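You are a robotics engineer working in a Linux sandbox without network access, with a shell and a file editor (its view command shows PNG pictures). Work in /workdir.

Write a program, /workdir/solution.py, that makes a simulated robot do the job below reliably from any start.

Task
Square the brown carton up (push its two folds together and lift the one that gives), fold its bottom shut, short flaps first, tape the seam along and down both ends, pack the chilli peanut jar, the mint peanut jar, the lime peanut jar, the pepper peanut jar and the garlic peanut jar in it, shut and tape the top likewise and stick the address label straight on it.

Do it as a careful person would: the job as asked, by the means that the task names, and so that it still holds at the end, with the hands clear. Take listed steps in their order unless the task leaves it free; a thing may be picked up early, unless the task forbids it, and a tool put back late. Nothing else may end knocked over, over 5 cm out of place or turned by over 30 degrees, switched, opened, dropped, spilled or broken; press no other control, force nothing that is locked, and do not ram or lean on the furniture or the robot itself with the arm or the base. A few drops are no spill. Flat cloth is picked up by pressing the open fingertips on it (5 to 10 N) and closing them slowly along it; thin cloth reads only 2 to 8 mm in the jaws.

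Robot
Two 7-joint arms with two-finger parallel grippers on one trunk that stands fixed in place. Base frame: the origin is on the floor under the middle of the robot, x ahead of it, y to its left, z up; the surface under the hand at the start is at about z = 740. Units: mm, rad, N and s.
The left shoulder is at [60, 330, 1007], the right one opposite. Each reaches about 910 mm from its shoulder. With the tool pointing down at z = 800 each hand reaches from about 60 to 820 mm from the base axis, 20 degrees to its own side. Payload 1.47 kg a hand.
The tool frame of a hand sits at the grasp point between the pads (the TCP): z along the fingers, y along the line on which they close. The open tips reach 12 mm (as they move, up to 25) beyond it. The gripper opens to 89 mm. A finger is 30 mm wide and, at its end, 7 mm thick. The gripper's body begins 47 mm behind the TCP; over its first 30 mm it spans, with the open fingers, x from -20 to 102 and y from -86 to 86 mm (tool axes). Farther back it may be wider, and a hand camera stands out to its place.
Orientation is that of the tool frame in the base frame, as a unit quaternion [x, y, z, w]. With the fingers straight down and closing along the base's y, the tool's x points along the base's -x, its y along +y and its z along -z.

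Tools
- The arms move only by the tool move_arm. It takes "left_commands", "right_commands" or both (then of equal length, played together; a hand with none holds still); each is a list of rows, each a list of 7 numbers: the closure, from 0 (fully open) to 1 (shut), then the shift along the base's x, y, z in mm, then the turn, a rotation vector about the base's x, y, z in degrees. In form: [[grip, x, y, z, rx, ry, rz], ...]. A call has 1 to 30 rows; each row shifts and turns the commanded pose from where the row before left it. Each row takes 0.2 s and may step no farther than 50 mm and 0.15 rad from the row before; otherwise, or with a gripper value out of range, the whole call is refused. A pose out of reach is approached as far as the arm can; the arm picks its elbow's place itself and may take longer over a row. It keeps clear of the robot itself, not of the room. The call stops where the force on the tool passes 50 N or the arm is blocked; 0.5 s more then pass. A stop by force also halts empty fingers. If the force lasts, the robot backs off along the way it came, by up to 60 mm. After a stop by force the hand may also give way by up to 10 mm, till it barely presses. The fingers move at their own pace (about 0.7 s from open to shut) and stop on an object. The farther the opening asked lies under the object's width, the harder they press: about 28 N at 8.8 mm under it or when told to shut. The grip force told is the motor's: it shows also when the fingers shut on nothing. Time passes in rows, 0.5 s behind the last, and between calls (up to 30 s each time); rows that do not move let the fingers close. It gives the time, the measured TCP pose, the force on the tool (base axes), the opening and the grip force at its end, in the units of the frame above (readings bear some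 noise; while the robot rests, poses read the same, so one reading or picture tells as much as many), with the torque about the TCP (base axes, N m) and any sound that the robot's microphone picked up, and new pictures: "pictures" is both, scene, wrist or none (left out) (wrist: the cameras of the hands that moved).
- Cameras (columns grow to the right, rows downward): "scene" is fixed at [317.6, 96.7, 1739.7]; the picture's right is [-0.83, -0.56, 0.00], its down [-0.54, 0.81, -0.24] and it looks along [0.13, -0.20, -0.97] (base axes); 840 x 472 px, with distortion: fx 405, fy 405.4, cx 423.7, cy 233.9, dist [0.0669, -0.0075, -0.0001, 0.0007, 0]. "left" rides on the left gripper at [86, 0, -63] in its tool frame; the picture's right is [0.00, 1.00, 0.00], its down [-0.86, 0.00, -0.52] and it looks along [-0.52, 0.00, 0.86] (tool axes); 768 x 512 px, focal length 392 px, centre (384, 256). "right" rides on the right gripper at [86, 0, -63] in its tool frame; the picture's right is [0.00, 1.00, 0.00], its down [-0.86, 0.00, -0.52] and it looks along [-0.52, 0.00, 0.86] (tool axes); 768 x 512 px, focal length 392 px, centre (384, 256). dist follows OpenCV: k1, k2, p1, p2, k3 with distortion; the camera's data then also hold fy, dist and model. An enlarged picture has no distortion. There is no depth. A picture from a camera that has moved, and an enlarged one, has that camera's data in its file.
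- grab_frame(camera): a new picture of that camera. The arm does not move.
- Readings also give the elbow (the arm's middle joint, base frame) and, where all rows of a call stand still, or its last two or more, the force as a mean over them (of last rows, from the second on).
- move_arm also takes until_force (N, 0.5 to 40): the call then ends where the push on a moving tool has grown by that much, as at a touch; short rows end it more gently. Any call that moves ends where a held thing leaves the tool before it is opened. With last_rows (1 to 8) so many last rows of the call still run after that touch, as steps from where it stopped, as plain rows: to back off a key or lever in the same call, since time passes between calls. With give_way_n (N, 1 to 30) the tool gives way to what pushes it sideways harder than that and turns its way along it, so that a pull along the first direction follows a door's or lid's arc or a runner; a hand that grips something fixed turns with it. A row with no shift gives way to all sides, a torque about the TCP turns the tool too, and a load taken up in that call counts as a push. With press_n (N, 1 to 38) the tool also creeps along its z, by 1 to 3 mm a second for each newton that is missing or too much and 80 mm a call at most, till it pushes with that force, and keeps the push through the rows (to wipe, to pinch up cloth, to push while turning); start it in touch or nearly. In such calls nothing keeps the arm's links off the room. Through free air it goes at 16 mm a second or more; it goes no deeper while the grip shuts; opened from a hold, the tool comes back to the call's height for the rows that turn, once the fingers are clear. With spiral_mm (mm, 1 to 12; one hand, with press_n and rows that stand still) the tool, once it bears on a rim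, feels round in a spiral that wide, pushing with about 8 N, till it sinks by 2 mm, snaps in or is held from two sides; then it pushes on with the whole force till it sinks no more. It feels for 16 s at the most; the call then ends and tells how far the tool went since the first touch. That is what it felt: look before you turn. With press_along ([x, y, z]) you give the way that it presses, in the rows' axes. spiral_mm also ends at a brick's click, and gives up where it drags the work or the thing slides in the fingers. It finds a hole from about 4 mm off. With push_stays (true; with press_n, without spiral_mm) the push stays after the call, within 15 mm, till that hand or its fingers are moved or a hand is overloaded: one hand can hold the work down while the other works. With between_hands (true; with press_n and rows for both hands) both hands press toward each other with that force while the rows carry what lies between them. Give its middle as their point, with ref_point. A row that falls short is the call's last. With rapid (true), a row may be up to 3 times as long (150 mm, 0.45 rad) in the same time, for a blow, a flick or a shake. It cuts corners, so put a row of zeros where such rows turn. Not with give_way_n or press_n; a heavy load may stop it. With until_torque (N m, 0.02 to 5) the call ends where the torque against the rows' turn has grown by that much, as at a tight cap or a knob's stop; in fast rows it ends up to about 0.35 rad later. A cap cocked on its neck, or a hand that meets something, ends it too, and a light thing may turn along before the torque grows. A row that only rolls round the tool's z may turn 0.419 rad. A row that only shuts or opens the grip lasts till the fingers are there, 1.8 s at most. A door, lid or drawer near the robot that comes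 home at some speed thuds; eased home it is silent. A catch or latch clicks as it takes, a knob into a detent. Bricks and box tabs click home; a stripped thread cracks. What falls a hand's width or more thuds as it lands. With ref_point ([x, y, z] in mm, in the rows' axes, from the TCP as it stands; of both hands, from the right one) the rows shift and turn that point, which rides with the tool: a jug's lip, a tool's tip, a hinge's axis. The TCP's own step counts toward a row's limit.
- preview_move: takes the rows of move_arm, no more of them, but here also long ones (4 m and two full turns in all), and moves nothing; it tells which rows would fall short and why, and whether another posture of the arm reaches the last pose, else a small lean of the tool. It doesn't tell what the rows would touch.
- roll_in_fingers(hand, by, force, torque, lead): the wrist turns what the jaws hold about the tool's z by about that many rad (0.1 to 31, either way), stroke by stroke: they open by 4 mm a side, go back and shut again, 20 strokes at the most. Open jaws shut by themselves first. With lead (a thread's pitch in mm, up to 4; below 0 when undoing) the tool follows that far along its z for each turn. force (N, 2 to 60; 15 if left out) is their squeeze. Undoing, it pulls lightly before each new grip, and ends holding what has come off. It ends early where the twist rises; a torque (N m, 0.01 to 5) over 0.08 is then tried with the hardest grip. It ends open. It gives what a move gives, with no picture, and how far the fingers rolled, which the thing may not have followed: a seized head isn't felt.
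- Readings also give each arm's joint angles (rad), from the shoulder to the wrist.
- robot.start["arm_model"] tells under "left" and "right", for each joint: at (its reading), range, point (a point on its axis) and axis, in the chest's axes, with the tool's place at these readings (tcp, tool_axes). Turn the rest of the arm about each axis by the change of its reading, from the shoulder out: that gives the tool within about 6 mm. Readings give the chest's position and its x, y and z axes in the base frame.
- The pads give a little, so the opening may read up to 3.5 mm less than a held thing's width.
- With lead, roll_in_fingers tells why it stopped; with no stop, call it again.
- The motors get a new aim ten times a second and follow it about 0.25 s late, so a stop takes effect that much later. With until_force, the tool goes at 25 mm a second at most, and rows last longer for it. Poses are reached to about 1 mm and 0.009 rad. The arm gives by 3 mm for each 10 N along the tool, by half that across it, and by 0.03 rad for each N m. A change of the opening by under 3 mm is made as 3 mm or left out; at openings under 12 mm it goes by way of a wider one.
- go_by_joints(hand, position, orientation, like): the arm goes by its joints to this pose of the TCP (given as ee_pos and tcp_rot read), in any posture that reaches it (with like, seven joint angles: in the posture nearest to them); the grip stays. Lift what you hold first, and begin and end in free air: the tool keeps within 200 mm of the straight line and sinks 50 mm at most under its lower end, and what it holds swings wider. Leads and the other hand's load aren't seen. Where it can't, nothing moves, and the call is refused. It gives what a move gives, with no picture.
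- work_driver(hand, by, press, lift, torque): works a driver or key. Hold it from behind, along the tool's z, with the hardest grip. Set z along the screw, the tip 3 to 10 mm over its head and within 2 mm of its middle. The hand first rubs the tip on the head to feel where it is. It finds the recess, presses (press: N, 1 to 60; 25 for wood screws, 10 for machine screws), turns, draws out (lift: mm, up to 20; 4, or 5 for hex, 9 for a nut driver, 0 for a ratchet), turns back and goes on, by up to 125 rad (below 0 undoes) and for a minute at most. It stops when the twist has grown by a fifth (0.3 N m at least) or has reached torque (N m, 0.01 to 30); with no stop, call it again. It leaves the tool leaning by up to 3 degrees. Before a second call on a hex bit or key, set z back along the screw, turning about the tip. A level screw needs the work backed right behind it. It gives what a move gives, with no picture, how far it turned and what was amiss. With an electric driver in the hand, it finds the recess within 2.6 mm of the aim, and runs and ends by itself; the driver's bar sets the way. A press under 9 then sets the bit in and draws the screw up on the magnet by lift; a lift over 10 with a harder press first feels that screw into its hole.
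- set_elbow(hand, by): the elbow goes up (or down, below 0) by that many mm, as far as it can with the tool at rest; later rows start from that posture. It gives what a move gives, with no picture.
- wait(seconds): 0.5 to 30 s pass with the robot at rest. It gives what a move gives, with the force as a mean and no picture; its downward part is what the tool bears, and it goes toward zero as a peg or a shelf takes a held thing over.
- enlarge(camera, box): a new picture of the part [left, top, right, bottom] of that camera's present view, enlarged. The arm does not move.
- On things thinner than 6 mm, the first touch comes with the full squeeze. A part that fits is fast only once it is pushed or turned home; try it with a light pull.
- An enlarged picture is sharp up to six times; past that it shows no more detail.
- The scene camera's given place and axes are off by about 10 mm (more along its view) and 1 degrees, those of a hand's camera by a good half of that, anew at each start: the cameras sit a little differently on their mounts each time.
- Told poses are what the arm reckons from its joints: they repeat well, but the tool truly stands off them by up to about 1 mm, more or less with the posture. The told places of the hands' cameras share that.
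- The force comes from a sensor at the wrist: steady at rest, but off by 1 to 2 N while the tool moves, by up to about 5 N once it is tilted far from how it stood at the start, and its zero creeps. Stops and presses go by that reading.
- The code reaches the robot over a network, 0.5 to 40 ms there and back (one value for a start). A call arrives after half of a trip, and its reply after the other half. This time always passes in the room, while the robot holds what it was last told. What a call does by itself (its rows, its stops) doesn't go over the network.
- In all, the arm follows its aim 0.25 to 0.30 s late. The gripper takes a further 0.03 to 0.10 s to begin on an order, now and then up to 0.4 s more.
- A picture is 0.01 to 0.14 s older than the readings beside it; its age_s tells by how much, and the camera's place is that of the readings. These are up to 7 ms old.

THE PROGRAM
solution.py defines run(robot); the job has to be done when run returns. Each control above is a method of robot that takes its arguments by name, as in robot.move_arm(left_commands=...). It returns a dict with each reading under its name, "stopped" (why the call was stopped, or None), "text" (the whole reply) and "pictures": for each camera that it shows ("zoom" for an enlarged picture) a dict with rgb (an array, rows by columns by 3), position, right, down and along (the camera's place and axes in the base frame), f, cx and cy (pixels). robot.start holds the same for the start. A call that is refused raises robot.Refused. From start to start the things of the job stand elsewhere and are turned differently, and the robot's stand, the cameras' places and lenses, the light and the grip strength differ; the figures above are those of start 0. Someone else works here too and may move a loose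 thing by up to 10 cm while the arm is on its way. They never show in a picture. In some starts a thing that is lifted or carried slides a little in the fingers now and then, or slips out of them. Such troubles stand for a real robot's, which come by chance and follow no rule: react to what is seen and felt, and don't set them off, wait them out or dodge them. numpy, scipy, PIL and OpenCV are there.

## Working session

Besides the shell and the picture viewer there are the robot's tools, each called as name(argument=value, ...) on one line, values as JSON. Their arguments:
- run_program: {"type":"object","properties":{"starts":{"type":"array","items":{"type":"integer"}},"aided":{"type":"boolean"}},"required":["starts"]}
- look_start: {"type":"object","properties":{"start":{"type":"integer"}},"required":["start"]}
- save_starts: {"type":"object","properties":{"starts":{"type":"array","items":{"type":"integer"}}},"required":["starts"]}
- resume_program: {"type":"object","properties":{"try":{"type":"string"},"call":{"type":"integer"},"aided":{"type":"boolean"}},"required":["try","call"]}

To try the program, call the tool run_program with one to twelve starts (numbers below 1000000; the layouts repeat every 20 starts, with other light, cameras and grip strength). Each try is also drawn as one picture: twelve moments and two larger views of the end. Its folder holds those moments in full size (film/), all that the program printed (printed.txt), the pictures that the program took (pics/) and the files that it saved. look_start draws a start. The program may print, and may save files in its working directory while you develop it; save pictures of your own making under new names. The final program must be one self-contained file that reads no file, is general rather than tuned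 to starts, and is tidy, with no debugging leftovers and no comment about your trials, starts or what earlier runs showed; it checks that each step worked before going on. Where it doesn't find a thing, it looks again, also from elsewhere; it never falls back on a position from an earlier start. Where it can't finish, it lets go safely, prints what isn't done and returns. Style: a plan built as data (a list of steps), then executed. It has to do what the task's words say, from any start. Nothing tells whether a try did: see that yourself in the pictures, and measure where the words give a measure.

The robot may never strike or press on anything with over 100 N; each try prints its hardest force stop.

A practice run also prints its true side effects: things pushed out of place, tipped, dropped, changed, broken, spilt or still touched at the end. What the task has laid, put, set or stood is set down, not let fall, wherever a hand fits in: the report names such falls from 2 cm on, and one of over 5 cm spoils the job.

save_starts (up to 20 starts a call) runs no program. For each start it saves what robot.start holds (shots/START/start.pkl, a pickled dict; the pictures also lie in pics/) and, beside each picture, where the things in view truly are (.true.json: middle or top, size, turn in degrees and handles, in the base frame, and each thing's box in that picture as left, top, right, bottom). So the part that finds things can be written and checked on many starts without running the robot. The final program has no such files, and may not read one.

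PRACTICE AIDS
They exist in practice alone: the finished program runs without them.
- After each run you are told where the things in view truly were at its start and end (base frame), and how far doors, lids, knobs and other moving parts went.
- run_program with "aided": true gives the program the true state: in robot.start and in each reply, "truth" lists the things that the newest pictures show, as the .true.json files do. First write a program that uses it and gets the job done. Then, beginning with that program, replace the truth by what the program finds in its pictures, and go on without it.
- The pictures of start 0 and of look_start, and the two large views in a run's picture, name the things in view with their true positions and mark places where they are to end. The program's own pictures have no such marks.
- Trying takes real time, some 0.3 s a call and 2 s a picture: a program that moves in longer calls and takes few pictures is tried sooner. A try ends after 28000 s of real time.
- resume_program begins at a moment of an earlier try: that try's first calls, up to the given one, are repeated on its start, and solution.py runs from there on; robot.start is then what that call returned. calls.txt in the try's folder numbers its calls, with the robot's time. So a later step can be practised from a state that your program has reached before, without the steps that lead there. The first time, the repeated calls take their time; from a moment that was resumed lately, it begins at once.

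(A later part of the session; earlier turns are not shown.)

run_program(starts=[100,101,102,103,104,105,106,107,108,109])

```text
start 100: the program ran to its end; ended at 809 s after 440 calls; force stops 0; side effects: none; picture: runs/087_start100/film.png
truly, at the start (base frame, mm): brown carton middle [465.0, -140.0, 742.0], turned -89.0 degrees; chilli peanut jar middle [385.0, 168.0, 788.0], turned -102.0 degrees; brown carton inside top [421.0, -140.0, 838.0], turned -89.0 degrees; mint peanut jar middle [426.0, 73.0, 788.0], turned -93.0 degrees; lime peanut jar middle [477.0, 163.0, 788.0], turned -84.0 degrees; pepper peanut jar middle [518.0, 69.0, 788.0], turned -102.0 degrees; garlic peanut jar middle [568.0, 158.0, 788.0], turned -93.0 degrees; address label middle [688.0, 84.0, 815.0], turned -83.0 degrees; brown carton left wall middle [465.0, -120.0, 749.0], turned to 2.0 degrees (shut 90.0, open 0.0); brown carton left bottom flap middle [370.0, -121.0, 749.0], turned to 0.0 degrees (shut 90.0, open 0.0); brown carton front bottom flap middle [366.0, -141.0, 742.0], turned to 0.0 degrees (shut 90.0, open 0.0); brown carton left top flap middle [560.0, -118.0, 749.0], turned to 0.0 degrees (shut 90.0, open 0.0); brown carton front top flap middle [564.0, -139.0, 742.0], turned to 0.0 degrees (shut 90.0, open 0.0); brown carton back wall middle [468.0, -330.0, 752.0], turned to 178.0 degrees (shut 90.0, open 0.0); brown carton back bottom flap middle [369.0, -331.0, 752.0], turned to 0.0 degrees (shut 90.0, open 0.0); brown carton back top flap middle [566.0, -328.0, 752.0], turned to 0.0 degrees (shut 90.0, open 0.0)
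truly, at the end (base frame, mm): brown carton middle [446.0, -220.0, 792.0], turned 137.0 degrees; address label middle [479.0, -180.0, 845.0], turned -134.0 degrees; brown carton front top flap middle [479.0, -185.0, 843.0], turned to 90.1 degrees (shut 90.0, open 0.0); brown carton left top flap middle [559.0, -196.0, 839.0], turned to 89.9 degrees (shut 90.0, open 0.0); brown carton back top flap middle [541.0, -110.0, 843.0], turned to 90.1 degrees (shut 90.0, open 0.0); brown carton right top flap middle [461.0, -99.0, 839.0], turned to 89.9 degrees (shut 90.0, open 0.0); brown carton right wall middle [426.0, -67.0, 792.0], turned to 88.0 degrees (shut 90.0, open 0.0); brown carton left wall middle [595.0, -228.0, 792.0], turned to 88.0 degrees (shut 90.0, open 0.0); brown carton back wall middle [575.0, -75.0, 792.0], turned to 92.0 degrees (shut 90.0, open 0.0); jar board middle [474.0, 117.0, 745.0], turned -93.0 degrees; label feeder middle [714.0, 87.0, 777.0], turned -83.0 degrees; leaflet middle [836.0, -247.0, 873.0], turned -99.0 degrees; red tape gun middle [483.0, -515.0, 769.0], turned -11.0 degrees
truly, parts that move: brown carton left wall turns from 90 (shut) to 0 (open) degrees: 2 at the start, 2 to 128 on the way, 88 at the end; brown carton left bottom flap turns from 90 (shut) to 0 (open) degrees: 0 at the start, -0.4 to 90 on the way, 89.8 at the end; brown carton front bottom flap turns from 90 (shut) to 0 (open) degrees: 0 at the start, -7.4 to 90.3 on the way, 90 at the end; brown carton left top flap turns from 90 (shut) to 0 (open) degrees: 0 at the start, -0.5 to 90.8 on the way, 89.9 at the end; brown carton front top flap turns from 90 (shut) to 0 (open) degrees: 0 at the start, -0.1 to 90.3 on the way, 90.1 at the end; brown carton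 back wall turns from 90 (shut) to 0 (open) degrees: 178 at the start, 52 to 178 on the way, 92 at the end; brown carton back bottom flap turns from 90 (shut) to 0 (open) degrees: 0 at the start, -7.1 to 90.3 on the way, 90 at the end; brown carton back top flap turns from 90 (shut) to 0 (open) degrees: 0 at the start, 0 to 90.3 on the way, 90.1 at the end
Trying again: the lime jar has slipped out of the fingers.
The carton is packed, taped and labelled.

start 101: the program ran to its end; ended at 813 s after 429 calls; force stops 0; side effects: none; picture: runs/087_start101/film.png
truly, at the start (base frame, mm): brown carton middle [506.0, -117.0, 742.0], turned -86.0 degrees; chilli peanut jar middle [387.0, 189.0, 788.0], turned -108.0 degrees; brown carton inside top [462.0, -120.0, 838.0], turned -86.0 degrees; mint peanut jar middle [418.0, 91.0, 788.0], turned -99.0 degrees; lime peanut jar middle [478.0, 175.0, 788.0], turned -90.0 degrees; pepper peanut jar middle [509.0, 77.0, 788.0], turned -108.0 degrees; garlic peanut jar middle [569.0, 160.0, 788.0], turned -99.0 degrees; address label middle [690.0, 70.0, 815.0], turned -91.0 degrees; brown carton left bottom flap middle [410.0, -103.0, 749.0], turned to 0.0 degrees (shut 90.0, open 0.0); brown carton left wall middle [505.0, -97.0, 749.0], turned to 2.0 degrees (shut 90.0, open 0.0); brown carton front bottom flap middle [408.0, -123.0, 742.0], turned to 0.0 degrees (shut 90.0, open 0.0); brown carton left top flap middle [600.0, -91.0, 749.0], turned to 0.0 degrees (shut 90.0, open 0.0); brown carton front top flap middle [605.0, -110.0, 742.0], turned to 0.0 degrees (shut 90.0, open 0.0); brown carton back bottom flap middle [420.0, -313.0, 752.0], turned to 0.0 degrees (shut 90.0, open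 0.0); brown carton back wall middle [518.0, -306.0, 752.0], turned to 178.0 degrees (shut 90.0, open 0.0); jar board middle [471.0, 129.0, 745.0], turned -99.0 degrees
truly, at the end (base frame, mm): brown carton middle [449.0, -223.0, 792.0], turned 137.0 degrees; address label middle [482.0, -182.0, 845.0], turned -133.0 degrees; brown carton front top flap middle [481.0, -187.0, 843.0], turned to 90.1 degrees (shut 90.0, open 0.0); brown carton left top flap middle [561.0, -197.0, 839.0], turned to 89.9 degrees (shut 90.0, open 0.0); brown carton back top flap middle [542.0, -111.0, 843.0], turned to 90.1 degrees (shut 90.0, open 0.0); brown carton right top flap middle [462.0, -102.0, 839.0], turned to 89.9 degrees (shut 90.0, open 0.0); brown carton right wall middle [426.0, -70.0, 792.0], turned to 88.0 degrees (shut 90.0, open 0.0); brown carton left wall middle [598.0, -228.0, 792.0], turned to 88.0 degrees (shut 90.0, open 0.0); brown carton back wall middle [575.0, -76.0, 792.0], turned to 92.0 degrees (shut 90.0, open 0.0); jar board middle [471.0, 129.0, 745.0], turned -99.0 degrees; label feeder middle [716.0, 70.0, 777.0], turned -91.0 degrees; leaflet middle [873.0, -243.0, 873.0], turned -95.0 degrees; red tape gun middle [480.0, -541.0, 769.0], turned -7.0 degrees
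truly, parts that move: brown carton left bottom flap turns from 90 (shut) to 0 (open) degrees: 0 at the start, -0.8 to 90 on the way, 89.8 at the end; brown carton left wall turns from 90 (shut) to 0 (open) degrees: 2 at the start, 2 to 128.2 on the way, 88 at the end; brown carton front bottom flap turns from 90 (shut) to 0 (open) degrees: 0 at the start, -6.5 to 90.3 on the way, 90 at the end; brown carton left top flap turns from 90 (shut) to 0 (open) degrees: 0 at the start, -0.2 to 90.6 on the way, 89.9 at the end; brown carton front top flap turns from 90 (shut) to 0 (open) degrees: 0 at the start, -0.7 to 90.3 on the way, 90.1 at the end; brown carton back bottom flap turns from 90 (shut) to 0 (open) degrees: 0 at the start, -5.9 to 90.3 on the way, 90 at the end; brown carton back wall turns from 90 (shut) to 0 (open) degrees: 178 at the start, 51.8 to 178 on the way, 92 at the end; brown carton back top flap turns from 90 (shut) to 0 (open) degrees: 0 at the start, 0 to 90.3 on the way, 90.1 at the end
The carton is packed, taped and labelled.

start 102: the program ran to its end; ended at 49 s after 22 calls; force stops 1, the hardest at 50 N; side effects: none; picture: runs/087_start102/film.png
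truly, at the start (base frame, mm): brown carton middle [467.0, -127.0, 742.0], turned -84.0 degrees; chilli peanut jar middle [382.0, 170.0, 788.0], turned -105.0 degrees; brown carton inside top [422.0, -132.0, 838.0], turned -84.0 degrees; mint peanut jar middle [418.0, 74.0, 788.0], turned -96.0 degrees; lime peanut jar middle [473.0, 161.0, 788.0], turned -87.0 degrees; pepper peanut jar middle [509.0, 64.0, 788.0], turned -105.0 degrees; garlic peanut jar middle [565.0, 151.0, 788.0], turned -96.0 degrees; address label middle [697.0, 82.0, 815.0], turned -84.0 degrees; jar board middle [468.0, 115.0, 745.0], turned -96.0 degrees; brown carton left bottom flap middle [370.0, -118.0, 749.0], turned to 0.0 degrees (shut 90.0, open 0.0); brown carton front bottom flap middle [368.0, -138.0, 742.0], turned to 0.0 degrees (shut 90.0, open 0.0); brown carton left wall middle [464.0, -107.0, 749.0], turned to 2.0 degrees (shut 90.0, open 0.0); brown carton back bottom flap middle [389.0, -327.0, 752.0], turned to 0.0 degrees (shut 90.0, open 0.0); brown carton left top flap middle [559.0, -97.0, 749.0], turned to 0.0 degrees (shut 90.0, open 0.0); brown carton back wall middle [487.0, -316.0, 752.0], turned to 178.0 degrees (shut 90.0, open 0.0); brown carton front top flap middle [565.0, -117.0, 742.0], turned to 0.0 degrees (shut 90.0, open 0.0)
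truly, at the end (base frame, mm): brown carton middle [467.0, -127.0, 742.0], turned -84.0 degrees; chilli peanut jar middle [382.0, 170.0, 788.0], turned -105.0 degrees; mint peanut jar middle [418.0, 74.0, 788.0], turned -96.0 degrees; lime peanut jar middle [473.0, 161.0, 788.0], turned -87.0 degrees; pepper peanut jar middle [509.0, 64.0, 788.0], turned -105.0 degrees; garlic peanut jar middle [565.0, 151.0, 788.0], turned -96.0 degrees; address label middle [697.0, 82.0, 815.0], turned -84.0 degrees; red tape gun middle [507.0, -525.0, 769.0], turned 8.0 degrees; brown carton left wall middle [464.0, -107.0, 749.0], turned to 2.0 degrees (shut 90.0, open 0.0); jar board middle [468.0, 115.0, 745.0], turned -96.0 degrees; brown carton left bottom flap middle [370.0, -118.0, 749.0], turned to 0.0 degrees (shut 90.0, open 0.0); brown carton right wall middle [489.0, -336.0, 745.0], turned to 2.0 degrees (shut 90.0, open 0.0); brown carton back wall middle [487.0, -316.0, 752.0], turned to 178.0 degrees (shut 90.0, open 0.0); brown carton right bottom flap middle [395.0, -347.0, 745.0], turned to -0.0 degrees (shut 90.0, open 0.0); brown carton front bottom flap middle [368.0, -138.0, 742.0], turned to 0.0 degrees (shut 90.0, open 0.0); brown carton left top flap middle [559.0, -97.0, 749.0], turned to 0.0 degrees (shut 90.0, open 0.0)
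truly, parts that move: brown carton left bottom flap turns from 90 (shut) to 0 (open) degrees: 0 at the start, 0 to 0 on the way, 0 at the end; brown carton front bottom flap turns from 90 (shut) to 0 (open) degrees: 0 at the start, 0 to 0 on the way, 0 at the end; brown carton left wall turns from 90 (shut) to 0 (open) degrees: 2 at the start, 2 to 2 on the way, 2 at the end; brown carton back bottom flap turns from 90 (shut) to 0 (open) degrees: 0 at the start, 0 to 0 on the way, 0 at the end; brown carton left top flap turns from 90 (shut) to 0 (open) degrees: 0 at the start, 0 to 0 on the way, 0 at the end; brown carton back wall turns from 90 (shut) to 0 (open) degrees: 178 at the start, 178 to 178 on the way, 178 at the end; brown carton front top flap turns from 90 (shut) to 0 (open) degrees: 0 at the start, 0 to 0 on the way, 0 at the end; brown carton back top flap turns from 90 (shut) to 0 (open) degrees: 0 at the start, 0 to 0 on the way, 0 at the end
Stopped: stopped in row 3 (right hand): the force on the tool passed its limit at 50 N (the readings are from after the stop); the commanded pose is now the measured one.
Not done: open the flat carton; stand it bottom up; square the carton for shutting its bottom; fold its bottom shut; take the tape gun; tape its bottom; put the tape gun back; turn it over; draw it near the jars; make room for packing; pack the chilli peanut jar; pack the mint peanut jar; pack the lime peanut jar; pack the pepper peanut jar; pack the garlic peanut jar; square the carton for shutting its top; fold its top shut; take the tape gun; tape its top; put the tape gun back; peel the address label off its feeder; stick it on the carton; rub it down.

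start 103: the program ran to its end; ended at 783 s after 428 calls; force stops 0; side effects: none; picture: runs/087_start103/film.png
truly, at the start (base frame, mm): brown carton middle [448.0, -146.0, 742.0], turned -100.0 degrees; chilli peanut jar middle [373.0, 166.0, 788.0], turned -99.0 degrees; brown carton inside top [404.0, -138.0, 838.0], turned -100.0 degrees; mint peanut jar middle [419.0, 74.0, 788.0], turned -90.0 degrees; lime peanut jar middle [465.0, 166.0, 788.0], turned -81.0 degrees; pepper peanut jar middle [511.0, 74.0, 788.0], turned -99.0 degrees; garlic peanut jar middle [557.0, 166.0, 788.0], turned -90.0 degrees; address label middle [683.0, 87.0, 815.0], turned -87.0 degrees; brown carton left wall middle [452.0, -127.0, 749.0], turned to 2.0 degrees (shut 90.0, open 0.0); brown carton left bottom flap middle [358.0, -110.0, 749.0], turned to 0.0 degrees (shut 90.0, open 0.0); brown carton front bottom flap middle [351.0, -129.0, 742.0], turned to 0.0 degrees (shut 90.0, open 0.0); brown carton left top flap middle [545.0, -144.0, 749.0], turned to 0.0 degrees (shut 90.0, open 0.0); brown carton front top flap middle [545.0, -164.0, 742.0], turned to 0.0 degrees (shut 90.0, open 0.0); jar board middle [465.0, 120.0, 745.0], turned -90.0 degrees; brown carton back wall middle [414.0, -333.0, 752.0], turned to 178.0 degrees (shut 90.0, open 0.0); brown carton back bottom flap middle [317.0, -315.0, 752.0], turned to 0.0 degrees (shut 90.0, open 0.0)
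truly, at the end (base frame, mm): brown carton middle [446.0, -222.0, 792.0], turned 137.0 degrees; address label middle [478.0, -181.0, 845.0], turned -134.0 degrees; brown carton front top flap middle [479.0, -187.0, 843.0], turned to 90.1 degrees (shut 90.0, open 0.0); brown carton left top flap middle [559.0, -197.0, 839.0], turned to 89.9 degrees (shut 90.0, open 0.0); brown carton back top flap middle [542.0, -112.0, 843.0], turned to 90.1 degrees (shut 90.0, open 0.0); brown carton right top flap middle [462.0, -101.0, 839.0], turned to 89.9 degrees (shut 90.0, open 0.0); brown carton right wall middle [426.0, -69.0, 792.0], turned to 88.0 degrees (shut 90.0, open 0.0); brown carton left wall middle [596.0, -229.0, 792.0], turned to 88.0 degrees (shut 90.0, open 0.0); brown carton back wall middle [575.0, -77.0, 792.0], turned to 92.0 degrees (shut 90.0, open 0.0); jar board middle [465.0, 120.0, 745.0], turned -90.0 degrees; label feeder middle [709.0, 89.0, 777.0], turned -87.0 degrees; leaflet middle [833.0, -225.0, 873.0], turned -88.0 degrees; red tape gun middle [497.0, -544.0, 769.0], turned -15.0 degrees
truly, parts that move: brown carton left wall turns from 90 (shut) to 0 (open) degrees: 2 at the start, 2 to 128.1 on the way, 88 at the end; brown carton left bottom flap turns from 90 (shut) to 0 (open) degrees: 0 at the start, 0 to 90 on the way, 89.8 at the end; brown carton front bottom flap turns from 90 (shut) to 0 (open) degrees: 0 at the start, -4.5 to 90.3 on the way, 90 at the end; brown carton left top flap turns from 90 (shut) to 0 (open) degrees: 0 at the start, 0 to 91.4 on the way, 89.9 at the end; brown carton front top flap turns from 90 (shut) to 0 (open) degrees: 0 at the start, -0.2 to 90.3 on the way, 90.1 at the end; brown carton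 back wall turns from 90 (shut) to 0 (open) degrees: 178 at the start, 51.9 to 178 on the way, 92 at the end; brown carton back bottom flap turns from 90 (shut) to 0 (open) degrees: 0 at the start, -4.2 to 90.3 on the way, 90 at the end; brown carton back top flap turns from 90 (shut) to 0 (open) degrees: 0 at the start, 0 to 90.3 on the way, 90.1 at the end
The carton is packed, taped and labelled.

start 104: the program ran to its end; ended at 804 s after 427 calls; force stops 0; side effects: none; picture: runs/087_start104/film.png
truly, at the start (base frame, mm): brown carton middle [490.0, -135.0, 742.0], turned -79.0 degrees; chilli peanut jar middle [372.0, 177.0, 788.0], turned -105.0 degrees; brown carton inside top [446.0, -143.0, 838.0], turned -79.0 degrees; mint peanut jar middle [409.0, 81.0, 788.0], turned -96.0 degrees; lime peanut jar middle [464.0, 168.0, 788.0], turned -87.0 degrees; pepper peanut jar middle [501.0, 72.0, 788.0], turned -105.0 degrees; garlic peanut jar middle [556.0, 159.0, 788.0], turned -96.0 degrees; address label middle [681.0, 124.0, 815.0], turned -91.0 degrees; brown carton left bottom flap middle [393.0, -133.0, 749.0], turned to 0.0 degrees (shut 90.0, open 0.0); brown carton front bottom flap middle [393.0, -154.0, 742.0], turned to 0.0 degrees (shut 90.0, open 0.0); brown carton left wall middle [486.0, -115.0, 749.0], turned to 2.0 degrees (shut 90.0, open 0.0); jar board middle [459.0, 122.0, 745.0], turned -96.0 degrees; brown carton back bottom flap middle [428.0, -340.0, 752.0], turned to 0.0 degrees (shut 90.0, open 0.0); brown carton left top flap middle [579.0, -98.0, 749.0], turned to 0.0 degrees (shut 90.0, open 0.0); brown carton front top flap middle [587.0, -117.0, 742.0], turned to 0.0 degrees (shut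 90.0, open 0.0); brown carton back wall middle [525.0, -322.0, 752.0], turned to 178.0 degrees (shut 90.0, open 0.0)
truly, at the end (base frame, mm): brown carton middle [449.0, -222.0, 792.0], turned 137.0 degrees; address label middle [483.0, -180.0, 845.0], turned -133.0 degrees; brown carton front top flap middle [482.0, -187.0, 843.0], turned to 90.1 degrees (shut 90.0, open 0.0); brown carton left top flap middle [562.0, -197.0, 839.0], turned to 89.9 degrees (shut 90.0, open 0.0); brown carton back top flap middle [544.0, -112.0, 843.0], turned to 90.2 degrees (shut 90.0, open 0.0); brown carton right top flap middle [464.0, -101.0, 839.0], turned to 89.9 degrees (shut 90.0, open 0.0); brown carton right wall middle [428.0, -69.0, 792.0], turned to 88.1 degrees (shut 90.0, open 0.0); brown carton left wall middle [599.0, -229.0, 792.0], turned to 88.1 degrees (shut 90.0, open 0.0); brown carton back wall middle [577.0, -76.0, 792.0], turned to 91.9 degrees (shut 90.0, open 0.0); jar board middle [459.0, 122.0, 745.0], turned -96.0 degrees; label feeder middle [707.0, 123.0, 777.0], turned -91.0 degrees; leaflet middle [863.0, -219.0, 873.0], turned -83.0 degrees; red tape gun middle [494.0, -513.0, 769.0], turned -23.0 degrees
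truly, parts that move: brown carton left bottom flap turns from 90 (shut) to 0 (open) degrees: 0 at the start, 0 to 90 on the way, 89.8 at the end; brown carton front bottom flap turns from 90 (shut) to 0 (open) degrees: 0 at the start, -5.5 to 90.3 on the way, 90 at the end; brown carton left wall turns from 90 (shut) to 0 (open) degrees: 2 at the start, 2 to 128.6 on the way, 88.1 at the end; brown carton back bottom flap turns from 90 (shut) to 0 (open) degrees: 0 at the start, -4.9 to 90.3 on the way, 90 at the end; brown carton left top flap turns from 90 (shut) to 0 (open) degrees: 0 at the start, -0.2 to 90.3 on the way, 89.9 at the end; brown carton front top flap turns from 90 (shut) to 0 (open) degrees: 0 at the start, -0.1 to 90.3 on the way, 90.1 at the end; brown carton back wall turns from 90 (shut) to 0 (open) degrees: 178 at the start, 51.4 to 178 on the way, 91.9 at the end; brown carton back top flap turns from 90 (shut) to 0 (open) degrees: 0 at the start, 0 to 90.3 on the way, 90.2 at the end
The carton is packed, taped and labelled.

start 105: the program ran to its end; ended at 789 s after 424 calls; force stops 0; side effects: none; picture: runs/087_start105/film.png
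truly, at the start (base frame, mm): brown carton middle [506.0, -149.0, 742.0], turned -85.0 degrees; chilli peanut jar middle [363.0, 168.0, 788.0], turned -98.0 degrees; brown carton inside top [462.0, -153.0, 838.0], turned -85.0 degrees; mint peanut jar middle [411.0, 77.0, 788.0], turned -89.0 degrees; lime peanut jar middle [455.0, 171.0, 788.0], turned -80.0 degrees; pepper peanut jar middle [503.0, 80.0, 788.0], turned -98.0 degrees; garlic peanut jar middle [547.0, 173.0, 788.0], turned -89.0 degrees; address label middle [696.0, 90.0, 815.0], turned -98.0 degrees; brown carton left bottom flap middle [410.0, -137.0, 749.0], turned to 0.0 degrees (shut 90.0, open 0.0); brown carton front bottom flap middle [408.0, -158.0, 742.0], turned to 0.0 degrees (shut 90.0, open 0.0); brown carton left wall middle [505.0, -129.0, 749.0], turned to 2.0 degrees (shut 90.0, open 0.0); brown carton back bottom flap middle [424.0, -347.0, 752.0], turned to 0.0 degrees (shut 90.0, open 0.0); jar board middle [456.0, 125.0, 745.0], turned -89.0 degrees; brown carton back wall middle [522.0, -339.0, 752.0], turned to 178.0 degrees (shut 90.0, open 0.0); brown carton left top flap middle [599.0, -121.0, 749.0], turned to 0.0 degrees (shut 90.0, open 0.0); brown carton front top flap middle [605.0, -141.0, 742.0], turned to 0.0 degrees (shut 90.0, open 0.0)
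truly, at the end (base frame, mm): brown carton middle [452.0, -221.0, 792.0], turned 137.0 degrees; address label middle [485.0, -180.0, 845.0], turned -134.0 degrees; brown carton front top flap middle [485.0, -186.0, 843.0], turned to 90.1 degrees (shut 90.0, open 0.0); brown carton left top flap middle [565.0, -196.0, 839.0], turned to 89.9 degrees (shut 90.0, open 0.0); brown carton back top flap middle [547.0, -110.0, 843.0], turned to 90.1 degrees (shut 90.0, open 0.0); brown carton right top flap middle [467.0, -100.0, 839.0], turned to 89.9 degrees (shut 90.0, open 0.0); brown carton right wall middle [431.0, -68.0, 792.0], turned to 88.0 degrees (shut 90.0, open 0.0); brown carton left wall middle [602.0, -228.0, 792.0], turned to 88.0 degrees (shut 90.0, open 0.0); brown carton back wall middle [580.0, -75.0, 792.0], turned to 92.0 degrees (shut 90.0, open 0.0); jar board middle [456.0, 125.0, 745.0], turned -89.0 degrees; label feeder middle [722.0, 86.0, 777.0], turned -98.0 degrees; leaflet middle [826.0, -260.0, 873.0], turned -101.0 degrees; red tape gun middle [468.0, -529.0, 769.0], turned 4.0 degrees
truly, parts that move: brown carton left bottom flap turns from 90 (shut) to 0 (open) degrees: 0 at the start, -0.6 to 90 on the way, 89.8 at the end; brown carton front bottom flap turns from 90 (shut) to 0 (open) degrees: 0 at the start, -3.7 to 90.3 on the way, 90 at the end; brown carton left wall turns from 90 (shut) to 0 (open) degrees: 2 at the start, 2 to 128.6 on the way, 88 at the end; brown carton back bottom flap turns from 90 (shut) to 0 (open) degrees: 0 at the start, -3.5 to 90.3 on the way, 90 at the end; brown carton back wall turns from 90 (shut) to 0 (open) degrees: 178 at the start, 51.4 to 178 on the way, 92 at the end; brown carton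 left top flap turns from 90 (shut) to 0 (open) degrees: 0 at the start, -0.2 to 91.4 on the way, 89.9 at the end; brown carton front top flap turns from 90 (shut) to 0 (open) degrees: 0 at the start, -0.1 to 90.3 on the way, 90.1 at the end; brown carton back top flap turns from 90 (shut) to 0 (open) degrees: 0 at the start, 0 to 90.3 on the way, 90.1 at the end
The carton is packed, taped and labelled.

start 106: the program ran to its end; ended at 794 s after 425 calls; force stops 0; side effects: none; picture: runs/087_start106/film.png
truly, at the start (base frame, mm): brown carton middle [448.0, -125.0, 742.0], turned -79.0 degrees; chilli peanut jar middle [353.0, 171.0, 788.0], turned -101.0 degrees; brown carton inside top [404.0, -134.0, 838.0], turned -79.0 degrees; mint peanut jar middle [395.0, 77.0, 788.0], turned -92.0 degrees; lime peanut jar middle [445.0, 168.0, 788.0], turned -83.0 degrees; pepper peanut jar middle [487.0, 74.0, 788.0], turned -101.0 degrees; garlic peanut jar middle [537.0, 164.0, 788.0], turned -92.0 degrees; address label middle [691.0, 97.0, 815.0], turned -87.0 degrees; jar board middle [443.0, 122.0, 745.0], turned -92.0 degrees; brown carton left bottom flap middle [351.0, -123.0, 749.0], turned to 0.0 degrees (shut 90.0, open 0.0); brown carton front bottom flap middle [351.0, -144.0, 742.0], turned to 0.0 degrees (shut 90.0, open 0.0); brown carton left wall middle [444.0, -106.0, 749.0], turned to 2.0 degrees (shut 90.0, open 0.0); brown carton back bottom flap middle [386.0, -330.0, 752.0], turned to 0.0 degrees (shut 90.0, open 0.0); brown carton left top flap middle [538.0, -88.0, 749.0], turned to 0.0 degrees (shut 90.0, open 0.0); label feeder middle [717.0, 99.0, 777.0], turned -87.0 degrees; brown carton back wall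 middle [483.0, -312.0, 752.0], turned to 178.0 degrees (shut 90.0, open 0.0)
truly, at the end (base frame, mm): brown carton middle [445.0, -225.0, 792.0], turned 137.0 degrees; address label middle [479.0, -183.0, 845.0], turned -133.0 degrees; brown carton front top flap middle [478.0, -190.0, 843.0], turned to 90.2 degrees (shut 90.0, open 0.0); brown carton left top flap middle [558.0, -200.0, 839.0], turned to 89.9 degrees (shut 90.0, open 0.0); brown carton back top flap middle [540.0, -114.0, 843.0], turned to 90.2 degrees (shut 90.0, open 0.0); brown carton right top flap middle [460.0, -104.0, 839.0], turned to 89.9 degrees (shut 90.0, open 0.0); brown carton right wall middle [424.0, -72.0, 792.0], turned to 88.0 degrees (shut 90.0, open 0.0); brown carton left wall middle [594.0, -232.0, 792.0], turned to 88.0 degrees (shut 90.0, open 0.0); brown carton back wall middle [573.0, -79.0, 792.0], turned to 92.0 degrees (shut 90.0, open 0.0); jar board middle [443.0, 122.0, 745.0], turned -92.0 degrees; label feeder middle [717.0, 99.0, 777.0], turned -87.0 degrees; leaflet middle [841.0, -190.0, 873.0], turned -90.0 degrees; red tape gun middle [469.0, -527.0, 769.0], turned 14.0 degrees
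truly, parts that move: brown carton left bottom flap turns from 90 (shut) to 0 (open) degrees: 0 at the start, -0.2 to 90 on the way, 89.8 at the end; brown carton front bottom flap turns from 90 (shut) to 0 (open) degrees: 0 at the start, -3.9 to 90.3 on the way, 90 at the end; brown carton left wall turns from 90 (shut) to 0 (open) degrees: 2 at the start, 2 to 128.3 on the way, 88 at the end; brown carton back bottom flap turns from 90 (shut) to 0 (open) degrees: 0 at the start, -3.3 to 90.3 on the way, 90 at the end; brown carton left top flap turns from 90 (shut) to 0 (open) degrees: 0 at the start, -0.3 to 90.8 on the way, 89.9 at the end; brown carton back wall turns from 90 (shut) to 0 (open) degrees: 178 at the start, 51.7 to 178 on the way, 92 at the end; brown carton front top flap turns from 90 (shut) to 0 (open) degrees: 0 at the start, -0.7 to 90.3 on the way, 90.2 at the end; brown carton back top flap turns from 90 (shut) to 0 (open) degrees: 0 at the start, 0 to 90.3 on the way, 90.2 at the end
The carton is packed, taped and labelled.

start 107: the program ran to its end; ended at 816 s after 433 calls; force stops 0; side effects: none; picture: runs/087_start107/film.png
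truly, at the start (base frame, mm): brown carton middle [500.0, -157.0, 742.0], turned -89.0 degrees; chilli peanut jar middle [369.0, 176.0, 788.0], turned -106.0 degrees; brown carton inside top [455.0, -158.0, 838.0], turned -89.0 degrees; mint peanut jar middle [404.0, 79.0, 788.0], turned -97.0 degrees; lime peanut jar middle [461.0, 165.0, 788.0], turned -88.0 degrees; pepper peanut jar middle [496.0, 68.0, 788.0], turned -106.0 degrees; garlic peanut jar middle [552.0, 154.0, 788.0], turned -97.0 degrees; address label middle [683.0, 85.0, 815.0], turned -84.0 degrees; brown carton left bottom flap middle [404.0, -139.0, 749.0], turned to 0.0 degrees (shut 90.0, open 0.0); brown carton front bottom flap middle [401.0, -159.0, 742.0], turned to 0.0 degrees (shut 90.0, open 0.0); brown carton left wall middle [499.0, -137.0, 749.0], turned to 2.0 degrees (shut 90.0, open 0.0); jar board middle [455.0, 119.0, 745.0], turned -97.0 degrees; brown carton left top flap middle [594.0, -136.0, 749.0], turned to 0.0 degrees (shut 90.0, open 0.0); brown carton back bottom flap middle [404.0, -349.0, 752.0], turned to 0.0 degrees (shut 90.0, open 0.0); brown carton front top flap middle [598.0, -156.0, 742.0], turned to 0.0 degrees (shut 90.0, open 0.0)
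truly, at the end (base frame, mm): brown carton middle [448.0, -218.0, 792.0], turned 136.0 degrees; address label middle [481.0, -177.0, 845.0], turned -135.0 degrees; brown carton front top flap middle [481.0, -183.0, 843.0], turned to 90.1 degrees (shut 90.0, open 0.0); brown carton left top flap middle [561.0, -194.0, 839.0], turned to 89.9 degrees (shut 90.0, open 0.0); brown carton back top flap middle [544.0, -108.0, 843.0], turned to 90.1 degrees (shut 90.0, open 0.0); brown carton right top flap middle [464.0, -97.0, 839.0], turned to 89.9 degrees (shut 90.0, open 0.0); brown carton right wall middle [429.0, -65.0, 792.0], turned to 88.0 degrees (shut 90.0, open 0.0); brown carton left wall middle [597.0, -226.0, 792.0], turned to 88.0 degrees (shut 90.0, open 0.0); brown carton back wall middle [578.0, -74.0, 792.0], turned to 92.0 degrees (shut 90.0, open 0.0); jar board middle [455.0, 119.0, 745.0], turned -97.0 degrees; label feeder middle [709.0, 88.0, 777.0], turned -84.0 degrees; leaflet middle [854.0, -238.0, 873.0], turned -85.0 degrees; red tape gun middle [506.0, -533.0, 769.0], turned -15.0 degrees
truly, parts that move: brown carton left bottom flap turns from 90 (shut) to 0 (open) degrees: 0 at the start, 0 to 90 on the way, 89.8 at the end; brown carton front bottom flap turns from 90 (shut) to 0 (open) degrees: 0 at the start, -2.8 to 90.3 on the way, 90 at the end; brown carton left wall turns from 90 (shut) to 0 (open) degrees: 2 at the start, 2 to 128.3 on the way, 88 at the end; brown carton left top flap turns from 90 (shut) to 0 (open) degrees: 0 at the start, -0.1 to 90.6 on the way, 89.9 at the end; brown carton back bottom flap turns from 90 (shut) to 0 (open) degrees: 0 at the start, -2.7 to 90.3 on the way, 90 at the end; brown carton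 front top flap turns from 90 (shut) to 0 (open) degrees: 0 at the start, -1 to 90.3 on the way, 90.1 at the end; brown carton back wall turns from 90 (shut) to 0 (open) degrees: 178 at the start, 51.7 to 178 on the way, 92 at the end; brown carton back top flap turns from 90 (shut) to 0 (open) degrees: 0 at the start, 0 to 90.3 on the way, 90.1 at the end
The carton is packed, taped and labelled.

start 108: the program ran to its end; ended at 1136 s after 588 calls; force stops 0; side effects: none; picture: runs/087_start108/film.png
truly, at the start (base frame, mm): brown carton middle [444.0, -131.0, 742.0], turned -84.0 degrees; chilli peanut jar middle [347.0, 170.0, 788.0], turned -102.0 degrees; brown carton inside top [399.0, -135.0, 838.0], turned -84.0 degrees; mint peanut jar middle [389.0, 76.0, 788.0], turned -93.0 degrees; lime peanut jar middle [439.0, 166.0, 788.0], turned -84.0 degrees; pepper peanut jar middle [481.0, 72.0, 788.0], turned -102.0 degrees; garlic peanut jar middle [531.0, 162.0, 788.0], turned -93.0 degrees; address label middle [673.0, 81.0, 815.0], turned -96.0 degrees; jar board middle [437.0, 120.0, 745.0], turned -93.0 degrees; brown carton left bottom flap middle [347.0, -120.0, 749.0], turned to 0.0 degrees (shut 90.0, open 0.0); brown carton front bottom flap middle [345.0, -141.0, 742.0], turned to 0.0 degrees (shut 90.0, open 0.0); brown carton left wall middle [442.0, -111.0, 749.0], turned to 2.0 degrees (shut 90.0, open 0.0); brown carton left top flap middle [536.0, -102.0, 749.0], turned to 0.0 degrees (shut 90.0, open 0.0); brown carton front top flap middle [542.0, -122.0, 742.0], turned to 0.0 degrees (shut 90.0, open 0.0); brown carton back bottom flap middle [364.0, -330.0, 752.0], turned to 0.0 degrees (shut 90.0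, open 0.0); brown carton back wall middle [462.0, -320.0, 752.0], turned to 178.0 degrees (shut 90.0, open 0.0)
truly, at the end (base frame, mm): brown carton middle [444.0, -223.0, 792.0], turned 137.0 degrees; address label middle [478.0, -184.0, 845.0], turned -133.0 degrees; brown carton front top flap middle [477.0, -188.0, 843.0], turned to 90.1 degrees (shut 90.0, open 0.0); brown carton left top flap middle [557.0, -199.0, 839.0], turned to 89.9 degrees (shut 90.0, open 0.0); brown carton back top flap middle [540.0, -113.0, 843.0], turned to 90.1 degrees (shut 90.0, open 0.0); brown carton right top flap middle [460.0, -102.0, 839.0], turned to 89.9 degrees (shut 90.0, open 0.0); brown carton right wall middle [424.0, -70.0, 792.0], turned to 88.0 degrees (shut 90.0, open 0.0); brown carton left wall middle [594.0, -231.0, 792.0], turned to 88.0 degrees (shut 90.0, open 0.0); brown carton back wall middle [573.0, -78.0, 792.0], turned to 92.0 degrees (shut 90.0, open 0.0); jar board middle [437.0, 120.0, 745.0], turned -93.0 degrees; label feeder middle [699.0, 78.0, 777.0], turned -96.0 degrees; red tape gun middle [496.0, -510.0, 769.0], turned 6.0 degrees; leaflet middle [870.0, -247.0, 873.0], turned -91.0 degrees
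truly, parts that move: brown carton left bottom flap turns from 90 (shut) to 0 (open) degrees: 0 at the start, -0.4 to 90 on the way, 89.8 at the end; brown carton front bottom flap turns from 90 (shut) to 0 (open) degrees: 0 at the start, -4.2 to 90.3 on the way, 90 at the end; brown carton left wall turns from 90 (shut) to 0 (open) degrees: 2 at the start, 2 to 128.3 on the way, 88 at the end; brown carton left top flap turns from 90 (shut) to 0 (open) degrees: 0 at the start, -0.7 to 91.3 on the way, 89.9 at the end; brown carton front top flap turns from 90 (shut) to 0 (open) degrees: 0 at the start, -0.2 to 90.3 on the way, 90.1 at the end; brown carton back bottom flap turns from 90 (shut) to 0 (open) degrees: 0 at the start, -3.9 to 90.3 on the way, 90 at the end; brown carton back wall turns from 90 (shut) to 0 (open) degrees: 178 at the start, 51.7 to 178 on the way, 92 at the end; brown carton back top flap turns from 90 (shut) to 0 (open) degrees: 0 at the start, 0 to 90.3 on the way, 90.1 at the end
Trying again: the tape gun has slipped out of the fingers.
Trying again: the mint jar is not between the fingers.
Trying again: the pepper jar has slipped out of the fingers.
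Trying again: the pepper jar has slipped out of the fingers.
Trying again: the tape gun has slipped out of the fingers.
The carton is packed, taped and labelled.

start 109: the program ran to its end; ended at 799 s after 441 calls; force stops 0; side effects: none; picture: runs/087_start109/film.png
truly, at the start (base frame, mm): brown carton middle [469.0, -143.0, 742.0], turned -87.0 degrees; chilli peanut jar middle [374.0, 162.0, 788.0], turned -97.0 degrees; brown carton inside top [424.0, -145.0, 838.0], turned -87.0 degrees; mint peanut jar middle [423.0, 71.0, 788.0], turned -88.0 degrees; lime peanut jar middle [466.0, 165.0, 788.0], turned -79.0 degrees; pepper peanut jar middle [515.0, 74.0, 788.0], turned -97.0 degrees; garlic peanut jar middle [558.0, 168.0, 788.0], turned -88.0 degrees; address label middle [682.0, 132.0, 815.0], turned -108.0 degrees; brown carton left wall middle [468.0, -123.0, 749.0], turned to 2.0 degrees (shut 90.0, open 0.0); brown carton left bottom flap middle [373.0, -128.0, 749.0], turned to 0.0 degrees (shut 90.0, open 0.0); brown carton front bottom flap middle [370.0, -148.0, 742.0], turned to 0.0 degrees (shut 90.0, open 0.0); brown carton left top flap middle [562.0, -118.0, 749.0], turned to 0.0 degrees (shut 90.0, open 0.0); brown carton front top flap middle [567.0, -137.0, 742.0], turned to 0.0 degrees (shut 90.0, open 0.0); brown carton back wall middle [479.0, -332.0, 752.0], turned to 178.0 degrees (shut 90.0, open 0.0); jar board middle [467.0, 119.0, 745.0], turned -88.0 degrees; brown carton back bottom flap middle [380.0, -338.0, 752.0], turned to 0.0 degrees (shut 90.0, open 0.0)
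truly, at the end (base frame, mm): brown carton middle [448.0, -223.0, 792.0], turned 137.0 degrees; address label middle [478.0, -179.0, 845.0], turned -133.0 degrees; brown carton front top flap middle [481.0, -187.0, 843.0], turned to 90.1 degrees (shut 90.0, open 0.0); brown carton left top flap middle [561.0, -197.0, 839.0], turned to 89.9 degrees (shut 90.0, open 0.0); brown carton back top flap middle [542.0, -112.0, 843.0], turned to 90.2 degrees (shut 90.0, open 0.0); brown carton right top flap middle [462.0, -102.0, 839.0], turned to 89.9 degrees (shut 90.0, open 0.0); brown carton right wall middle [426.0, -70.0, 792.0], turned to 88.0 degrees (shut 90.0, open 0.0); brown carton left wall middle [597.0, -229.0, 792.0], turned to 88.0 degrees (shut 90.0, open 0.0); brown carton back wall middle [575.0, -77.0, 792.0], turned to 92.0 degrees (shut 90.0, open 0.0); jar board middle [467.0, 119.0, 745.0], turned -88.0 degrees; label feeder middle [706.0, 125.0, 777.0], turned -108.0 degrees; leaflet middle [838.0, -217.0, 873.0], turned -76.0 degrees; red tape gun middle [502.0, -558.0, 769.0], turned 8.0 degrees
truly, parts that move: brown carton left wall turns from 90 (shut) to 0 (open) degrees: 2 at the start, 2 to 127.6 on the way, 88 at the end; brown carton left bottom flap turns from 90 (shut) to 0 (open) degrees: 0 at the start, 0 to 90 on the way, 89.8 at the end; brown carton front bottom flap turns from 90 (shut) to 0 (open) degrees: 0 at the start, -4.7 to 90.3 on the way, 90 at the end; brown carton left top flap turns from 90 (shut) to 0 (open) degrees: 0 at the start, 0 to 91.6 on the way, 89.9 at the end; brown carton front top flap turns from 90 (shut) to 0 (open) degrees: 0 at the start, 0 to 90.3 on the way, 90.1 at the end; brown carton back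 wall turns from 90 (shut) to 0 (open) degrees: 178 at the start, 52.4 to 178 on the way, 92 at the end; brown carton back bottom flap turns from 90 (shut) to 0 (open) degrees: 0 at the start, -4.2 to 90.3 on the way, 90 at the end; brown carton back top flap turns from 90 (shut) to 0 (open) degrees: 0 at the start, 0 to 90.3 on the way, 90.2 at the end
Trying again: the lime jar has slipped out of the fingers.
The carton is packed, taped and labelled.
```

```bash
cd /workdir; cat runs/087_start102/calls.txt | cut -c1-400; cat runs/087_start102/printed.txt; ls runs/087_start102 runs/087_start102/*/
```

```text
1 1.3 s go_by_joints
2 2.9 s go_by_joints
3 4.0 s move_arm
4 5.8 s move_arm
5 8.0 s move_arm
6 10.4 s move_arm
7 12.8 s move_arm
8 26.9 s move_arm
9 29.1 s go_by_joints
10 33.2 s go_by_joints
11 34.8 s move_arm
12 35.8 s wait
13 35.9 s grab_frame
14 35.9 s grab_frame
15 36.8 s grab_frame
16 38.5 s move_arm
17 39.5 s wait
18 40.5 s move_arm
19 41.6 s move_arm
20 42.5 s move_arm
21 43.5 s move_arm
22 49.5 s move_arm
Stopped: stopped in row 3 (right hand): the force on the tool passed its limit at 50 N (the readings are from after the stop); the commanded pose is now the measured one.
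Not done: open the flat carton; stand it bottom up; square the carton for shutting its bottom; fold its bottom shut; take the tape gun; tape its bottom; put the tape gun back; turn it over; draw it near the jars; make room for packing; pack the chilli peanut jar; pack the mint peanut jar; pack the lime peanut jar; pack the pepper peanut jar; pack the garlic peanut jar; square the carton for shutting its top; fold its top shut; take the tape gun; tape its top; put the tape gun back; peel the address label off its feeder; stick it on the carton; rub it down.
runs/087_start102:
calls.txt
film
film.png
pics
printed.txt
solution.py

runs/087_start102/film/:
00_0s.png
01_6s.png
02_6s.png
03_13s.png
04_27s.png
05_27s.png
06_33s.png
07_33s.png
08_39s.png
09_49s.png
10_49s.png
11_49s.png

runs/087_start102/pics/:
000_left.json
000_left.png
000_right.json
000_right.png
000_scene.json
000_scene.png
003_left.json
003_left.png
003_right.json
003_right.png
004_left.json
004_left.png
004_right.json
004_right.png
006_left.json
006_left.png
006_right.json
006_right.png
007_left.json
007_left.png
007_right.json
007_right.png
008_left.json
008_left.png
008_right.json
008_right.png
017_left.json
017_left.png
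018_right.json
018_right.png
019_left.json
019_left.png
```

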